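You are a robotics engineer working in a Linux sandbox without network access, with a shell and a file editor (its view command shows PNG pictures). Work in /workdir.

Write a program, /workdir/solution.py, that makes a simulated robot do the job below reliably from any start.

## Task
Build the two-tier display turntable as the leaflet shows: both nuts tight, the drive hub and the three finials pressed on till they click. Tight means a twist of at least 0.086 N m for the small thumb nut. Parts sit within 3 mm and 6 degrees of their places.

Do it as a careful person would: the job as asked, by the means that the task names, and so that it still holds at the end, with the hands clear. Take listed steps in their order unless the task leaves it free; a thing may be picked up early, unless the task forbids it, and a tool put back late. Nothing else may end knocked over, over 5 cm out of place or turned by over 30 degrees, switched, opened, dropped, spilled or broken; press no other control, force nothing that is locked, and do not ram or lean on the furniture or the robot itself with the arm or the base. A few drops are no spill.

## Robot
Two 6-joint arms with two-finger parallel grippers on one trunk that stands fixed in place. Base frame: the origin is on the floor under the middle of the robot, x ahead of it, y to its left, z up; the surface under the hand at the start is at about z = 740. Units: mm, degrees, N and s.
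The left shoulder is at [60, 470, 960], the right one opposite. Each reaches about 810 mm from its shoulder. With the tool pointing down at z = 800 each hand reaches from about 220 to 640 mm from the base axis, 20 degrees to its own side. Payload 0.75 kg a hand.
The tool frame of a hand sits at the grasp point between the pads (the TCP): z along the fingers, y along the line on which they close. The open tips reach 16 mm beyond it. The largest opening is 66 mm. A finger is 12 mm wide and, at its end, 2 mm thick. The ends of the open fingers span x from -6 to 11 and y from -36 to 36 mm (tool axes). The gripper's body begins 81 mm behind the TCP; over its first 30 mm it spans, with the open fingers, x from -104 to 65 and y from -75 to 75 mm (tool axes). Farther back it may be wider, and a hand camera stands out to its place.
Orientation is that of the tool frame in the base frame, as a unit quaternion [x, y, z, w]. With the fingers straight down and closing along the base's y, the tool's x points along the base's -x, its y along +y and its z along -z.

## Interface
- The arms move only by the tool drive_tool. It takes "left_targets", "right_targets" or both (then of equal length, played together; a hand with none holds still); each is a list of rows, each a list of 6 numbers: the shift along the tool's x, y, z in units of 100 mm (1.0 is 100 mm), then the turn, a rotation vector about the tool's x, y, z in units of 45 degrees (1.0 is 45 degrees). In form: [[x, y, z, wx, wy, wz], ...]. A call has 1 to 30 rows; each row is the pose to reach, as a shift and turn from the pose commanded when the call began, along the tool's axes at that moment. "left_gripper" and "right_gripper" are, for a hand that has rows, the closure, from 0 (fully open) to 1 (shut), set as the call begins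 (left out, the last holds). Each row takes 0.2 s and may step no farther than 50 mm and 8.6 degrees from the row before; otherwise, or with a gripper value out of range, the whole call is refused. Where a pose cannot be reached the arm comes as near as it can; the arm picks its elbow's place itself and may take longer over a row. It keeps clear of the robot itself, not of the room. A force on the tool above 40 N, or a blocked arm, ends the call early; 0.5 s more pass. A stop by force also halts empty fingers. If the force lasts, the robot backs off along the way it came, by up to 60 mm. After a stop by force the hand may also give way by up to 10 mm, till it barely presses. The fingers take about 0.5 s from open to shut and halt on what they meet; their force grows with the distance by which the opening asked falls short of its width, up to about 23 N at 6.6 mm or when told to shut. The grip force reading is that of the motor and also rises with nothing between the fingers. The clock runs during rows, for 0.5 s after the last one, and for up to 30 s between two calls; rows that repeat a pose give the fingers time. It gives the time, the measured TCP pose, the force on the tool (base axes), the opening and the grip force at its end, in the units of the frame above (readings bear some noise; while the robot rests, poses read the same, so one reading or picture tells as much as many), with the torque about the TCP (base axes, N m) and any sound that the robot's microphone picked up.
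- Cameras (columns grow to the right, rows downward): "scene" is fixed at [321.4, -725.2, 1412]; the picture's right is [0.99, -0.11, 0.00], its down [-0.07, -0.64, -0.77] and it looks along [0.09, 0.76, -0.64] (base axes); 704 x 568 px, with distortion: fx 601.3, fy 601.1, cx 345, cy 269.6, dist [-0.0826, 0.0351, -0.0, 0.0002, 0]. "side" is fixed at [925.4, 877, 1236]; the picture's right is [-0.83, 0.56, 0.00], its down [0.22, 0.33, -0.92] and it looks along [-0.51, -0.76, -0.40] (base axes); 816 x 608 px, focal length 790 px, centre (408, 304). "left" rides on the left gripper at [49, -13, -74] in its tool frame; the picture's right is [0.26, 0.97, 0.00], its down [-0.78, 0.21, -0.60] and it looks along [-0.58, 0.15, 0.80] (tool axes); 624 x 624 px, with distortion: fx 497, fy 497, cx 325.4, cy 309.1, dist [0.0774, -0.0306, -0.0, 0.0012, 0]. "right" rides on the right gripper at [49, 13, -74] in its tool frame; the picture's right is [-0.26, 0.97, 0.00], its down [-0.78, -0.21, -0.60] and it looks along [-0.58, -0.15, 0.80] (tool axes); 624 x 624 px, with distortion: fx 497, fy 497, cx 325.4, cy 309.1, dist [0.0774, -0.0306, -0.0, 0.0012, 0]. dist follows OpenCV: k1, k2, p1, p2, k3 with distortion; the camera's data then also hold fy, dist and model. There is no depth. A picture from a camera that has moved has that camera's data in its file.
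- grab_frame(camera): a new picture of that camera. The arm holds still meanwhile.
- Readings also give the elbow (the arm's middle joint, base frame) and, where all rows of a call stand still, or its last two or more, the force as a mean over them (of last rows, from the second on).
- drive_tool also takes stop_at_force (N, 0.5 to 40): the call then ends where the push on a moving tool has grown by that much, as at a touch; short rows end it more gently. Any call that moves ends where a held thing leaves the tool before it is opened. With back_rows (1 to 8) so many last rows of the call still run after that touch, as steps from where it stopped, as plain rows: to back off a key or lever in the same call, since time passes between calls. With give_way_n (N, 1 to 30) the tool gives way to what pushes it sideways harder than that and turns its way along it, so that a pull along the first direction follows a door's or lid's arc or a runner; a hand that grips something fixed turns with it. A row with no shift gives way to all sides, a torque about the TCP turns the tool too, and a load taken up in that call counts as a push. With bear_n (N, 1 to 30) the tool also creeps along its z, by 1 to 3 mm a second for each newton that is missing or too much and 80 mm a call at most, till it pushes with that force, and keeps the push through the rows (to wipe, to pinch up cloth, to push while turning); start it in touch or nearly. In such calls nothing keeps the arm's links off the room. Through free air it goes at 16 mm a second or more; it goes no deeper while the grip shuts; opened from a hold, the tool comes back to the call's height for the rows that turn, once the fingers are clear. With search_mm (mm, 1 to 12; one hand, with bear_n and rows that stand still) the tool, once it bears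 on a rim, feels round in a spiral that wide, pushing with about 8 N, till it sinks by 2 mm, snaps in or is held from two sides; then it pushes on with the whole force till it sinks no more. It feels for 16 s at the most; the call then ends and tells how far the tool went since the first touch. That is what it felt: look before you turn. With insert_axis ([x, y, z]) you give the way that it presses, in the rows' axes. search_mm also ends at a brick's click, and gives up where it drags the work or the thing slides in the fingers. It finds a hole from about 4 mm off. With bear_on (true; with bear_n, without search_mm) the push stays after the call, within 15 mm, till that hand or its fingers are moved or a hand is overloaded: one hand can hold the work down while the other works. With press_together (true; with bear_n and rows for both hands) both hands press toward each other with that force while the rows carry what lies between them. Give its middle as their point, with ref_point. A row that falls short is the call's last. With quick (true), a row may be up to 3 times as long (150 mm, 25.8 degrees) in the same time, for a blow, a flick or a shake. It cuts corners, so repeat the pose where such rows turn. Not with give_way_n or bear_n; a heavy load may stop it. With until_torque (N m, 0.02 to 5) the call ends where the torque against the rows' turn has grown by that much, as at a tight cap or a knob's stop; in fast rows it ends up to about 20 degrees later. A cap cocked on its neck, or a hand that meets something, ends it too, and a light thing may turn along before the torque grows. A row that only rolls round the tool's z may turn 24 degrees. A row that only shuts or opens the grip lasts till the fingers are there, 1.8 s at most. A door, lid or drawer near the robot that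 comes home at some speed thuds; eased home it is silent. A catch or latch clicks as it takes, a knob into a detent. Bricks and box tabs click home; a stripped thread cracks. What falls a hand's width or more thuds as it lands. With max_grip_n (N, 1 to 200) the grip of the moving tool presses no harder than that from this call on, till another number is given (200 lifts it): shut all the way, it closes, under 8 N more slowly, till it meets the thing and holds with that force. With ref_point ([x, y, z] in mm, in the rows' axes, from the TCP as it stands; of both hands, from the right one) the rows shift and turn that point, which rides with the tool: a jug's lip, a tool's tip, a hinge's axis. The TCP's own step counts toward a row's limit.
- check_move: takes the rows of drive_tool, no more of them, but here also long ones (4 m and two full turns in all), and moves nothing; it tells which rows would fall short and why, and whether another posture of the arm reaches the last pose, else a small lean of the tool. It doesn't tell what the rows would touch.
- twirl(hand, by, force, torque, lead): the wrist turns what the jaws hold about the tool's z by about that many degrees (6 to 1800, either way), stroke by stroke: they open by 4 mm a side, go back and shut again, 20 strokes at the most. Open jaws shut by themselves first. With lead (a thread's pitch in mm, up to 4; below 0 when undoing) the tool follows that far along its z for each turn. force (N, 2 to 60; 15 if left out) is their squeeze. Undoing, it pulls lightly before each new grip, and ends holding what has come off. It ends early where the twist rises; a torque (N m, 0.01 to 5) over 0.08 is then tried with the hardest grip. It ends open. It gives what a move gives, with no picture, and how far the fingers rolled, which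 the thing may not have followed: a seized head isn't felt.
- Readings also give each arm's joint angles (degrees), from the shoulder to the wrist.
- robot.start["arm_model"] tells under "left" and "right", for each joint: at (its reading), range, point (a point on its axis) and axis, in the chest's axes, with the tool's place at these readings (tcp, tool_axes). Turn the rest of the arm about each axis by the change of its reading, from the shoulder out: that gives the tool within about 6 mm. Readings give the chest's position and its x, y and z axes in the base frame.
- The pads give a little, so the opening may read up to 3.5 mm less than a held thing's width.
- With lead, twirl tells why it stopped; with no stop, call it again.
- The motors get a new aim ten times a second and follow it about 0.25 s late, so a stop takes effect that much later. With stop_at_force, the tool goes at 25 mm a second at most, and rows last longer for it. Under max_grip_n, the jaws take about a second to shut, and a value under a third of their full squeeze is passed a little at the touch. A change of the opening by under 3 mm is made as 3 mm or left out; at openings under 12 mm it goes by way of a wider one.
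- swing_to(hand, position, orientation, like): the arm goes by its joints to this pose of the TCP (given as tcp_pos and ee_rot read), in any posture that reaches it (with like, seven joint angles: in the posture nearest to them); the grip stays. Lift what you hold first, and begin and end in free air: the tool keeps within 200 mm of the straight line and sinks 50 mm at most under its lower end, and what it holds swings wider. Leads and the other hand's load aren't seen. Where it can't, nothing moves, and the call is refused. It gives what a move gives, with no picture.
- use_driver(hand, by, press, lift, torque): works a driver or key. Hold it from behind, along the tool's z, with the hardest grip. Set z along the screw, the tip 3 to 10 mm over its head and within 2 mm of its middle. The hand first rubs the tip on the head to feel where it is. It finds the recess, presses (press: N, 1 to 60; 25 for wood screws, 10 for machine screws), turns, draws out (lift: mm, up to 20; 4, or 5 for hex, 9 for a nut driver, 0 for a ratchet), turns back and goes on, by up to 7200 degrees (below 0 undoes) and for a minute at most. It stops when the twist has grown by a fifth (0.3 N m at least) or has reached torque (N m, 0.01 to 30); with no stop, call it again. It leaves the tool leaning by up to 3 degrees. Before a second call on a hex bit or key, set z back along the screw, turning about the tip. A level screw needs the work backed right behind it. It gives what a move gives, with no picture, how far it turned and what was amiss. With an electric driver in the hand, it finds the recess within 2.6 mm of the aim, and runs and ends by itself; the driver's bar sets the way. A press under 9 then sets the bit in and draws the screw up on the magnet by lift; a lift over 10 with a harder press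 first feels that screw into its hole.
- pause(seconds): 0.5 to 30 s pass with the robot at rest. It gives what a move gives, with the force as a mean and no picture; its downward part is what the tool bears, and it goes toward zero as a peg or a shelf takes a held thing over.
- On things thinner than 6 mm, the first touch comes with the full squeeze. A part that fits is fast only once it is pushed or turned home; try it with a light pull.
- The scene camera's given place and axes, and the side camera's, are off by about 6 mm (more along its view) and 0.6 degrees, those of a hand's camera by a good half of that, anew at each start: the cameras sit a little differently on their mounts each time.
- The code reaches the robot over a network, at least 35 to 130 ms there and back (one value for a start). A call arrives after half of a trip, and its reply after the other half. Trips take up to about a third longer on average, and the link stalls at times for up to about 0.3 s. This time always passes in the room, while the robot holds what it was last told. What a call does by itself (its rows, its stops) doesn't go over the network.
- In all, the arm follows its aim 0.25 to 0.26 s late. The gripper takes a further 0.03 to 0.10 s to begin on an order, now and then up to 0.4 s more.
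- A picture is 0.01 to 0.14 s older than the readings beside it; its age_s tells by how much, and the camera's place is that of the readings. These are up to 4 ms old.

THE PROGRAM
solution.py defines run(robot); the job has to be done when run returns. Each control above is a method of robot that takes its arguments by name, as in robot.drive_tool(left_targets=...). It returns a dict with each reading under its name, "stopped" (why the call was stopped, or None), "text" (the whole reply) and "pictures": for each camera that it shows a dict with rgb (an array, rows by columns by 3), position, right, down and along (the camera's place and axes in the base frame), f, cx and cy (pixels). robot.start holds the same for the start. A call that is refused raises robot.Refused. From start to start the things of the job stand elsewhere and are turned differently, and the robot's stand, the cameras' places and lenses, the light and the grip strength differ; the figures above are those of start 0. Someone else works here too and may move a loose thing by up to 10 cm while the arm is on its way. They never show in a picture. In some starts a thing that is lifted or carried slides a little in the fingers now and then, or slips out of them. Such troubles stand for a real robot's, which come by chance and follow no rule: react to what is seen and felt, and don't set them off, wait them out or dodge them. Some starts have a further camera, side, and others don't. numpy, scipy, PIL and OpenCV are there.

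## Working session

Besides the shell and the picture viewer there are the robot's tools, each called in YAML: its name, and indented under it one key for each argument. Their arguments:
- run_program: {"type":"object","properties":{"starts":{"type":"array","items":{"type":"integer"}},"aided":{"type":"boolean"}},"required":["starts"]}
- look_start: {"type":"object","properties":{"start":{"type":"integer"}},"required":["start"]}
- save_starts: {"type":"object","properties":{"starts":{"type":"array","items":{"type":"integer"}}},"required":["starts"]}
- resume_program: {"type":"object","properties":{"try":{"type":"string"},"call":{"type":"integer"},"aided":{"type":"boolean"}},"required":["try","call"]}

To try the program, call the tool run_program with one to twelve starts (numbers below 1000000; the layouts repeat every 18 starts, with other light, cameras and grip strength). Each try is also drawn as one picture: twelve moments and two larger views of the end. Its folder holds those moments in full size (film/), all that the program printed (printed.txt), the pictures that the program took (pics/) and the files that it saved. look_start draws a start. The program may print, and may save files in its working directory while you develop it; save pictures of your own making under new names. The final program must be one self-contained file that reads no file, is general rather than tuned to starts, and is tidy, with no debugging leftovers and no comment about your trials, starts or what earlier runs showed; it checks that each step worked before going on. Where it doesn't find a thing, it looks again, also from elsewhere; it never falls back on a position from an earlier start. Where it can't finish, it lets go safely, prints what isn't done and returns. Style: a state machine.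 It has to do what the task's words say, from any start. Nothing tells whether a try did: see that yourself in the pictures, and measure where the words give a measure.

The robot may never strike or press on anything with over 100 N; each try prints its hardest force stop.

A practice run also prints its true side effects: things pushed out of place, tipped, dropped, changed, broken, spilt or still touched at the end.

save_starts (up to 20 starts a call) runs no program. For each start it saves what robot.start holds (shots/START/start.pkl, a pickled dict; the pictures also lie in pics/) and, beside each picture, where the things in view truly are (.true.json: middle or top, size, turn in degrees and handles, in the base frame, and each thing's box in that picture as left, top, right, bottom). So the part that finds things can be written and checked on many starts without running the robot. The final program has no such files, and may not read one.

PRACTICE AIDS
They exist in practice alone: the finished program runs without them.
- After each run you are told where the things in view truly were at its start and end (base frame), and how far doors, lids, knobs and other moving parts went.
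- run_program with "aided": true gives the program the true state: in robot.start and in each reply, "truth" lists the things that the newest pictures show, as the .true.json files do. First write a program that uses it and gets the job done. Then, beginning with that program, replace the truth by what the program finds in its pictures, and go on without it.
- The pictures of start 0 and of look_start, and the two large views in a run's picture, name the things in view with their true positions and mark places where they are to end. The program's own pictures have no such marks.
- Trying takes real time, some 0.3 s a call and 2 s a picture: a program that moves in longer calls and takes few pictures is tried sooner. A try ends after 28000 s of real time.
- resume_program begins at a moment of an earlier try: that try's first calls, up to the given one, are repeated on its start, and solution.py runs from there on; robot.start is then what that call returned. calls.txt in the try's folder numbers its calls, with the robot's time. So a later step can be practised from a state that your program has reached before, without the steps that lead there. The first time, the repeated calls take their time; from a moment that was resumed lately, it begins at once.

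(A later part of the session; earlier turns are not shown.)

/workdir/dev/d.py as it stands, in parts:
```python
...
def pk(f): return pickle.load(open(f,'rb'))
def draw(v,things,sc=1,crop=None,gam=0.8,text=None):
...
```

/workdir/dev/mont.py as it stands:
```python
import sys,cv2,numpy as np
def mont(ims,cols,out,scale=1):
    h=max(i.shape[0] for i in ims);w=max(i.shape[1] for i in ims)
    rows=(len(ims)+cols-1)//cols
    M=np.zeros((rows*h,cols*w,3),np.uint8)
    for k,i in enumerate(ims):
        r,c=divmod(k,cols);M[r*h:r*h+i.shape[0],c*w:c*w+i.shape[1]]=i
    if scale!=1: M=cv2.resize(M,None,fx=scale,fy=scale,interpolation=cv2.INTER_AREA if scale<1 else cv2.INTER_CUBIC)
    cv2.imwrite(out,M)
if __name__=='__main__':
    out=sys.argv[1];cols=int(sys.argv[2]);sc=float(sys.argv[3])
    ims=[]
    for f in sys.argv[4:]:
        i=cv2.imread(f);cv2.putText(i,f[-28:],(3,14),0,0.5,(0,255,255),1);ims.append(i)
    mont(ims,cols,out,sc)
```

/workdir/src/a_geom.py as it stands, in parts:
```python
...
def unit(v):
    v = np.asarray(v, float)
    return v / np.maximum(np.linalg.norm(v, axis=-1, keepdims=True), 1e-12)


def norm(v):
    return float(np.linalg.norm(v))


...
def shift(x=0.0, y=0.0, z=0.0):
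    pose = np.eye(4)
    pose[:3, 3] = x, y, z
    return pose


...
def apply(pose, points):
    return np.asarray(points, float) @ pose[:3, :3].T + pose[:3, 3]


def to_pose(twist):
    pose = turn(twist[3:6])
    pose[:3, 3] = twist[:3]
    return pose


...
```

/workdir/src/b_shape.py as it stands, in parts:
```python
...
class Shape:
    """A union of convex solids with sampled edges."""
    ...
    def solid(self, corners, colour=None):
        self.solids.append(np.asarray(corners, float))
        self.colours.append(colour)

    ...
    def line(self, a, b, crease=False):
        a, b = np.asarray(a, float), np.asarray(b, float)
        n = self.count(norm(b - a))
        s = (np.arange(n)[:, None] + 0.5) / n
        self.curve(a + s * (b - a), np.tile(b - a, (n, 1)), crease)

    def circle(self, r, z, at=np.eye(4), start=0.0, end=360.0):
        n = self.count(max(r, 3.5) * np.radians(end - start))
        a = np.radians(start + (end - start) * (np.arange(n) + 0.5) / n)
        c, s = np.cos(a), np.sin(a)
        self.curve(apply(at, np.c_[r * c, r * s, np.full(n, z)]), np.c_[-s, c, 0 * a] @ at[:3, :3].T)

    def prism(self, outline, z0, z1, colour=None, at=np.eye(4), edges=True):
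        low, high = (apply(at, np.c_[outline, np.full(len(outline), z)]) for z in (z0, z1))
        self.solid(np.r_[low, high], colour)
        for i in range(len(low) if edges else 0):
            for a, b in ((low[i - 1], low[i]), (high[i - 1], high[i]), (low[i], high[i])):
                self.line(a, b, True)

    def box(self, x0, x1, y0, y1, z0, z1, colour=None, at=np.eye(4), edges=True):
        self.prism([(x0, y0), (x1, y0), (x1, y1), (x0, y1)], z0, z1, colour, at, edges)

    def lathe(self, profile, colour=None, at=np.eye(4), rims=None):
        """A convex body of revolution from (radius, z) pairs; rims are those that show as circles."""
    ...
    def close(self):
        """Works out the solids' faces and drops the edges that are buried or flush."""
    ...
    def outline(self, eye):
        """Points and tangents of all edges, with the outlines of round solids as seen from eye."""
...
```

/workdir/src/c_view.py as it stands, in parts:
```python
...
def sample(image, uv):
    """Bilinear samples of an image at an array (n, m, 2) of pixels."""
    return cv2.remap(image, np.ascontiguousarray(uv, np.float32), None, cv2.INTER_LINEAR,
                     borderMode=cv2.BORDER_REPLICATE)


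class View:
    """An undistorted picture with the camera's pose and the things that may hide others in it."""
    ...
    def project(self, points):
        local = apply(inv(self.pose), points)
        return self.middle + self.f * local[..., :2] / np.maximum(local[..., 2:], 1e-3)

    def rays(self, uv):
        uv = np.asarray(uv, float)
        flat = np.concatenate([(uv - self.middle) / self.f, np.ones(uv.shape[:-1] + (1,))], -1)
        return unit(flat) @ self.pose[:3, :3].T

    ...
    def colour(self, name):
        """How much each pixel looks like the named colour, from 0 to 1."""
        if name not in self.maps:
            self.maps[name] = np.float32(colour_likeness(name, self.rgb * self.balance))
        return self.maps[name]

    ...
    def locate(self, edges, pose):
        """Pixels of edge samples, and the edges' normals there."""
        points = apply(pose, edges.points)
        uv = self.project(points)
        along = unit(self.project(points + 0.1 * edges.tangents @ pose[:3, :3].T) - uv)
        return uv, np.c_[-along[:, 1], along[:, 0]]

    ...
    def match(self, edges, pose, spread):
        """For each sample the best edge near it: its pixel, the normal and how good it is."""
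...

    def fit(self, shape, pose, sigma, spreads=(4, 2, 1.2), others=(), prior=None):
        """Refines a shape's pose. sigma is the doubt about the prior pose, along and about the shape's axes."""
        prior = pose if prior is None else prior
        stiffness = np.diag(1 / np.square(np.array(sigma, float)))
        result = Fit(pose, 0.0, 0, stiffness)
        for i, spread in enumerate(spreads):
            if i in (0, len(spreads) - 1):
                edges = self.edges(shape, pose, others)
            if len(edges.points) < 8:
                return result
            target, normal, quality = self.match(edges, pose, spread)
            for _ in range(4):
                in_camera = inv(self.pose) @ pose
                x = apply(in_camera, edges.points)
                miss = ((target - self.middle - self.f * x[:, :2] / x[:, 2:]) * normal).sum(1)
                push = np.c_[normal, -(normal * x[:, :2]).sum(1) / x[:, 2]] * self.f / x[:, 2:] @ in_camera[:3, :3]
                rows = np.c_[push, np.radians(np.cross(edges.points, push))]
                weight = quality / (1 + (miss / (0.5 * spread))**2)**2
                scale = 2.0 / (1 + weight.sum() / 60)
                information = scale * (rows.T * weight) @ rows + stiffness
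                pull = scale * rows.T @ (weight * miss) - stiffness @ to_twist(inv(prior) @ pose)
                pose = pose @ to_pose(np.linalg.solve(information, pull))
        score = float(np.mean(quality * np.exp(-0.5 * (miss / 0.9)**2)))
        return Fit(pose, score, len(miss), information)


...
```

View /workdir/dev/v/a.png

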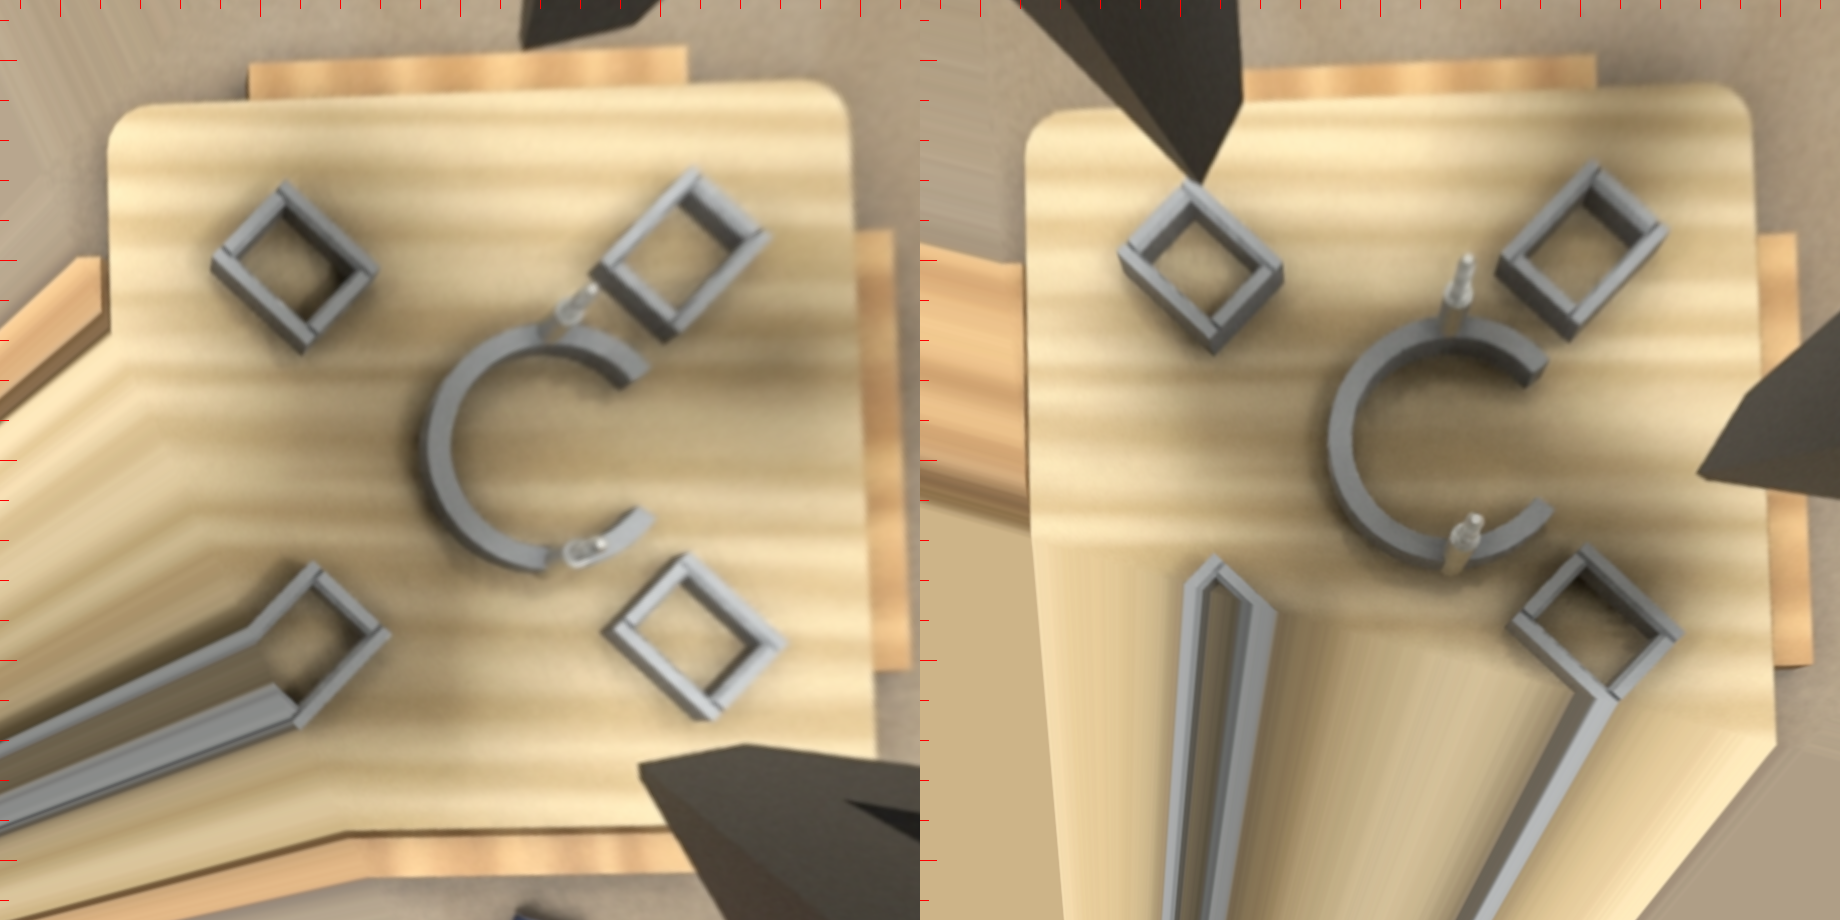

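```bash
cd /workdir; cat >> dev/d.py <<'E'
def mount(h):
    s=1 if h=='left' else -1
    M=np.eye(4);a=unit([-0.577,0.1525*s,0.8025]);r=unit([0.1525*s,0.577,0]);M[:3]=np.c_[r,np.cross(a,r),a,[48.7,-13*s,-73.3]];return M
def fingers(w):
    s=Shape()
    for side in(-1,1):
        V=np.array([[7.75,0,16.5],[-2,-0.14,16.1],[7.56,1.56,17.06],[-22.04,5.58,-39.5],[13.98,15.62,-14.5],[-2,1.5,16.3],[-22,22,-40],[21,5,-40],[19,26,-40]])*[1,side,1]+[0,side*w/2,0]
        for a,b in((0,1),(1,3),(2,4)): s.line(V[a],V[b])
        s.solid(V,'black')
        s.solid(np.array([[x,y,z] for x,z in((20,-36),(27.5,-43),(29,-52),(20,-66),(-22,-66),(-24,-40)) for y in(4,28)])*[1,side,1]+[0,side*w/2,0],'black')
    return s.close()
def calmount(js,h):
    M=mount(h);P=np.eye(4)
    for j in js:
        v=View(j,M);s=fingers(j['read'][h+'_grip_width'] if 'read' in j else 66)
        P=v.fit(s,P,[4,4,4,.4,.4,.4],spreads=(30,20,12,6,3,1.5,1.2),prior=np.eye(4)).pose
    return inv(P)@M
def bundle(make,th,free,obs,spreads=(3,2,1.2,1.2),sigma=None,verbose=True):
    """obs: list of [view,pose]; refines th (dict) and poses"""
    for sp in spreads:
        S=make(th);Sd=[]
        for k in free:
            t=dict(th);t[k]+=1e-3;s=make(t);s.edges=np.concatenate(s.lines)[S.kept,:6];Sd.append(s)
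        H=np.eye(len(free))*1.0;g=np.zeros(len(free));keep=[];rs=[]
        for o in obs:
            v,pose=o[0],o[1];others=o[2] if len(o)>2 else ()
            F=v.fit(S,pose,[30]*3+[10]*3 if sigma is None else sigma,spreads=(sp,sp),others=others);o[1]=pose=F.pose
            e=v.edges(S,pose,others)
            if len(e.points)<10: continue
            t,n,q=v.match(e,pose,sp);eye=apply(inv(pose),v.pose[:3,3])
            f=lambda P,T=pose:((v.project(apply(T,P))-t)*n).sum(1)
            r=f(e.points);w=q/(1+(r/(0.5*sp))**2)**2
            A=np.array([(f(s.outline(eye)[0][e.index])-r)/1e-3 for s in Sd]).T
            B=np.array([(f(e.points,pose@to_pose(d*1e-3))-r)/1e-3 for d in np.eye(6)]).T
            Hb=(B.T*w)@B+np.diag(1/np.square(np.array([30]*3+[10]*3 if sigma is None else sigma,float)));Hab=(A.T*w)@B
            H+=(A.T*w)@A-Hab@np.linalg.solve(Hb,Hab.T);g+=A.T@(w*r)-Hab@np.linalg.solve(Hb,B.T@(w*r));rs.append(F.score)
        d=-np.linalg.solve(H,g)
        for k,x in zip(free,d): th[k]+=x
        if verbose: print(sp,'score',np.round([np.min(rs),np.median(rs)],2),'step',np.round(np.abs(d).max(),2))
    sd=np.sqrt(np.diag(np.linalg.inv(H)))
    print(' '.join(f'{k}={th[k]:.2f}({s:.2f})' for k,s in zip(free,sd)))
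    return th
E
python3 - <<'E'
s=open('/workdir/src/c_view.py').read()
s=s.replace('''    def fit(self, shape, pose, sigma,''','''    def slide(self, shape, pose, reach, others=()):
        """Shifts a shape across the picture, by up to reach pixels, to where its edges fit best."""
        edges = self.edges(shape, pose, others)
        if len(edges.points) < 8:
            return pose, 0.0
        uv, normal = self.locate(edges, pose)
        best = (-1.0, None)
        offsets = np.arange(-reach, reach + 1, 2.0)
        moves = np.stack(np.meshgrid(offsets, offsets), -1).reshape(-1, 2)
        rows = np.arange(0, len(uv), len(uv) // 200 + 1)
        grid = uv[rows, None] + moves
        before, after = (grid + 2 * side * normal[rows, None] for side in (-1, 1))
        a, b = sample(self.lab, before), sample(self.lab, after)
        contrast = np.linalg.norm(b - a, axis=2) / (0.5 * (a + b)[..., 0] + 30)
        quality = contrast**2 / (contrast**2 + 0.12**2)
        for name, sign in edges.signs.items():
            sign = sign[rows]
            rise = sample(self.colour(name), after + normal[rows, None]) - sample(
                self.colour(name), before - normal[rows, None])
            quality *= np.where(sign[:, None] != 0, 0.25 + 0.75 * np.clip(1.6 * rise * sign[:, None], 0, 1), 1)
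        score = quality.mean(0)
        centre = apply(pose, edges.points.mean(0))
        offset = centre - self.pose[:3, 3]
        ray = self.rays(self.project(centre) + moves[score.argmax()])
        return shift(*(ray * norm(offset) - offset)) @ pose, float(score.max())

    def fit(self, shape, pose, sigma,''').replace("        best = (-1.0, None)\n","")
open('/workdir/src/c_view.py','w').write(s)
E
cat > dev/base.py <<'E'
from d import *
TH=dict(h=95,cr=12,t=10,Rs=70,a=12.5,b=9.5,wa=3,wb=3,sh=7,cy=-14,ri=25.6,ro=31,rh=6,op=36,sx=29,sy=-14,sr=3.5,s1=18,tr=2,s2=26,s3=28,tr2=1.3,hy=95)
def make(t):
    t=type('T',(),t);s=Shape(2.5)
    pts=[]
    for k,(sx,sy) in enumerate(((1,1),(-1,1),(-1,-1),(1,-1))):
        at=shift(sx*(t.h-t.cr),sy*(t.hy-t.cr),0)
        for z in(0,-t.t): s.circle(t.cr,z,at,90*k,90*k+90)
        a=np.radians(90*k+np.arange(4)*30);pts+=list(at[:2,3]+t.cr*np.c_[np.cos(a),np.sin(a)])
    for i in range(0,16,4):
        s.line(np.r_[pts[i-1],0],np.r_[pts[i],0])
    s.prism(np.array(pts),-t.t,0,edges=False)
    for k in range(4):
        at=rz(45+90*k)@shift(t.Rs,0,0)
        for sg in(-1,1):
            s.box(-t.a-t.wa,t.a+t.wa,sg*t.b,sg*(t.b+t.wb),0,t.sh,'grey',at)
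            s.box(sg*t.a,sg*(t.a+t.wa),-t.b,t.b,0,t.sh,'grey',at)
    at=shift(0,t.cy,0);A=np.linspace(-90+t.op,270-t.op,13)
    for r in(t.ri,t.ro):
        for z in(0,t.rh): s.circle(r,z,at,A[0],A[-1])
    P=lambda r,a:(r*np.cos(np.radians(a)),r*np.sin(np.radians(a)))
    for a,b in zip(A,A[1:]): s.prism([P(t.ri+.55,a),P(t.ro,a),P(t.ro,b),P(t.ri+.55,b)],0,t.rh,'grey',at,False)
    for a in A[[0,-1]]:
        for z in(0,t.rh): s.line(apply(at,np.r_[P(t.ri,a),z]),apply(at,np.r_[P(t.ro,a),z]))
    for sg in(-1,1):
        at=shift(sg*t.sx,t.sy,0)
        s.lathe([(t.sr,0),(t.sr,t.s1)],None,at,[1]);s.lathe([(t.tr,t.s1),(t.tr,t.s2),(t.tr2,t.s3)],None,at,[2])
    return s.close()
if __name__=='__main__':
    D='runs/007_start1/';M={h:calmount([pk(D+f'fing_{h}_0.pkl')],h) for h in('left','right')}
    S=make(TH);obs=[];J=[]
    for f in sorted(glob.glob(D+'base_*.pkl')):
        j=pk(f);h=j['h'];v=View(j);v.blockers=[(fingers(66),v.pose@inv(M[h]))]
        best=None
        for yaw in(-3,0,3):
            p,sc=v.slide(S,shift(485,92,760)@rz(yaw),70)
            F=v.fit(S,p,[10,10,10,4,4,4],(6,4,3,2,1.5))
            if best is None or F.score>best.score: best=F
        obs.append([v,best.pose]);J.append(j)
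    print(np.round([v.fit(S,p,[10]*6).score for v,p in obs],2))
    th=bundle(make,dict(TH),[k for k in TH if k!='h'],obs,(4,3,2,2,1.2,1.2,1.2))
    S=make(th);pickle.dump((th,[(j['h'],j['read'],j['cmd'],v.given,inv(p)@v.pose,v.fit(S,p,[10]*6).score) for j,(v,p) in zip(J,obs)],M),open('dev/base1.pkl','wb'))
    print(np.round([v.fit(S,p,[10]*6).score for v,p in obs],2))
    mont([draw(obs[k][0],[(S,obs[k][1])],1.5) for k in(36,60)],2,'dev/v/a.png')
E
time python3 dev/base.py
```

```text
[0.32 0.32 0.46 0.46 0.4  0.43 0.52 0.44 0.33 0.39 0.4  0.46 0.35 0.48 0.41 0.41 0.43 0.44 0.5  0.5  0.33 0.44 0.33 0.48 0.34 0.48 0.4  0.49 0.46 0.42 0.41 0.46 0.33 0.5  0.5  0.47 0.44 0.41 0.41
 0.41 0.42 0.45 0.44 0.42 0.45 0.32 0.44 0.45 0.44 0.44 0.44 0.43 0.45 0.43 0.34 0.44 0.33 0.28 0.35 0.47 0.39 0.35 0.38 0.33 0.28 0.27 0.37 0.37 0.38]
4 score [0.26 0.41] step 0.54
3 score [0.27 0.45] step 0.52
2 score [0.27 0.47] step 0.32
2 score [0.26 0.49] step 0.28
1.2 score [0.25 0.5 ] step 0.14
1.2 score [0.25 0.51] step 0.11
1.2 score [0.24 0.52] step 0.11
cr=12.20(0.11) t=11.18(0.43) Rs=69.64(0.02) a=12.62(0.02) b=9.59(0.01) wa=2.39(0.02) wb=3.56(0.02) sh=7.59(0.03) cy=-14.07(0.02) ri=25.31(0.01) ro=30.89(0.01) rh=7.42(0.03) op=37.13(0.09) sx=28.82(0.02) sy=-13.96(0.02) sr=3.40(0.01) s1=18.37(0.06) tr=2.01(0.02) s2=27.75(0.23) s3=29.65(0.05) tr2=1.03(0.02) hy=95.20(0.02)
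[0.31 0.32 0.61 0.6  0.56 0.53 0.63 0.55 0.32 0.6  0.55 0.59 0.34 0.63 0.54 0.54 0.54 0.54 0.61 0.62 0.33 0.55 0.35 0.62 0.36 0.61 0.52 0.6  0.58 0.51 0.51 0.58 0.35 0.61 0.63 0.6  0.53 0.51 0.53
 0.52 0.52 0.53 0.52 0.51 0.55 0.33 0.54 0.55 0.53 0.53 0.53 0.53 0.53 0.49 0.34 0.47 0.33 0.25 0.34 0.64 0.4  0.33 0.42 0.42 0.26 0.25 0.34 0.44 0.38]
real	0m50.403s
user	1m38.346s
sys	0m1.493s
```

View /workdir/dev/v/a.png

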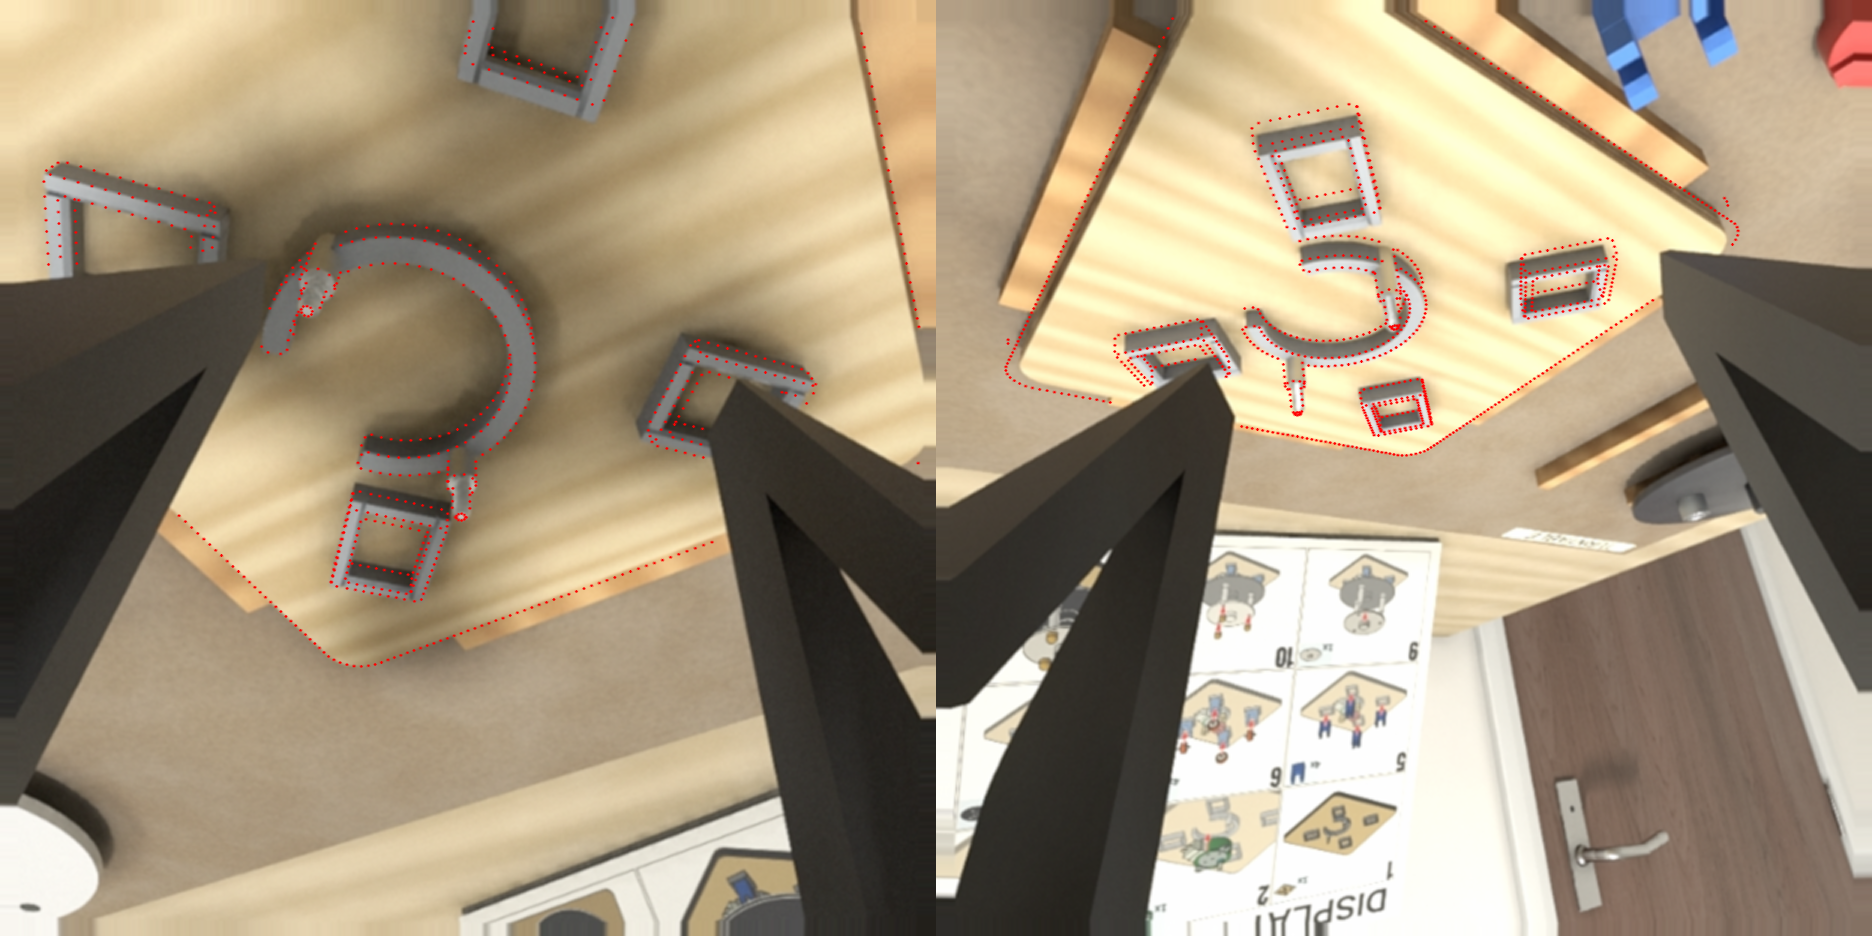

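```bash
cd /workdir; ls; ls src dev runs; wc -l src/* dev/*.py; cat src/a_geom.py
```

```text
dev
pics
runs
shots
solution.py
src
start0
dev:
__pycache__
an1.py
an2.py
an3.py
base.py
base1.pkl
cam.py
d.py
fing.py
fing2.py
kin.py
mont.py
pm.py
v

runs:
003_start3
004_start0
005_start0
006_start1
007_start1

src:
a_geom.py
b_shape.py
c_view.py
  104 src/a_geom.py
  112 src/b_shape.py
  218 src/c_view.py
   14 dev/an1.py
   17 dev/an2.py
   13 dev/an3.py
   44 dev/base.py
   11 dev/cam.py
   68 dev/d.py
   63 dev/fing.py
   27 dev/fing2.py
   70 dev/kin.py
   15 dev/mont.py
   10 dev/pm.py
  786 total
import cv2
import numpy as np
from scipy.spatial import ConvexHull
from scipy.spatial.transform import Rotation

# ---------------------------------------------------------------------------
# Poses are 4 x 4 matrices. Lengths are in mm, angles in degrees.
# ---------------------------------------------------------------------------

UP = np.array([0.0, 0.0, 1.0])


def unit(v):
    v = np.asarray(v, float)
    return v / np.maximum(np.linalg.norm(v, axis=-1, keepdims=True), 1e-12)


def norm(v):
    return float(np.linalg.norm(v))


def wrap(angle, period=360.0):
    return (angle + period / 2) % period - period / 2


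def heading(v):
    return float(np.degrees(np.arctan2(v[1], v[0])))


def angle_between(a, b):
    return float(np.degrees(np.arccos(np.clip(unit(a) @ unit(b), -1, 1))))


def shift(x=0.0, y=0.0, z=0.0):
    pose = np.eye(4)
    pose[:3, 3] = x, y, z
    return pose


def turn(vector):
    """The pose that turns by a rotation vector."""
    pose = np.eye(4)
    pose[:3, :3] = cv2.Rodrigues(np.radians(np.array(vector, float)))[0]
    return pose


def axis_turn(i, angle):
    c, s = np.cos(np.radians(angle)), np.sin(np.radians(angle))
    j, k = (i + 1) % 3, (i + 2) % 3
    pose = np.eye(4)
    pose[j, j], pose[j, k], pose[k, j], pose[k, k] = c, -s, s, c
    return pose


def rx(angle):
    return axis_turn(0, angle)


def ry(angle):
    return axis_turn(1, angle)


def rz(angle):
    return axis_turn(2, angle)


def inv(pose):
    out = np.eye(4)
    out[:3, :3] = pose[:3, :3].T
    out[:3, 3] = -pose[:3, :3].T @ pose[:3, 3]
    return out


def apply(pose, points):
    return np.asarray(points, float) @ pose[:3, :3].T + pose[:3, 3]


def to_pose(twist):
    pose = turn(twist[3:6])
    pose[:3, 3] = twist[:3]
    return pose


def to_twist(pose):
    return np.r_[pose[:3, 3], Rotation.from_matrix(pose[:3, :3]).as_rotvec(degrees=True)]


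def placed(pose, position):
    """The same orientation at another position."""
    out = pose.copy()
    out[:3, 3] = position
    return out


def blend(a, b, s):
    return a @ to_pose(s * to_twist(inv(a) @ b))


def swing(a, b):
    """The least turn that takes direction a to direction b."""
    axis = np.cross(unit(a), unit(b))
    if norm(axis) < 1e-9:
        axis = np.cross(unit(a), [0.6, 0.8, 0.01])
    return turn(unit(axis) * angle_between(a, b))
```

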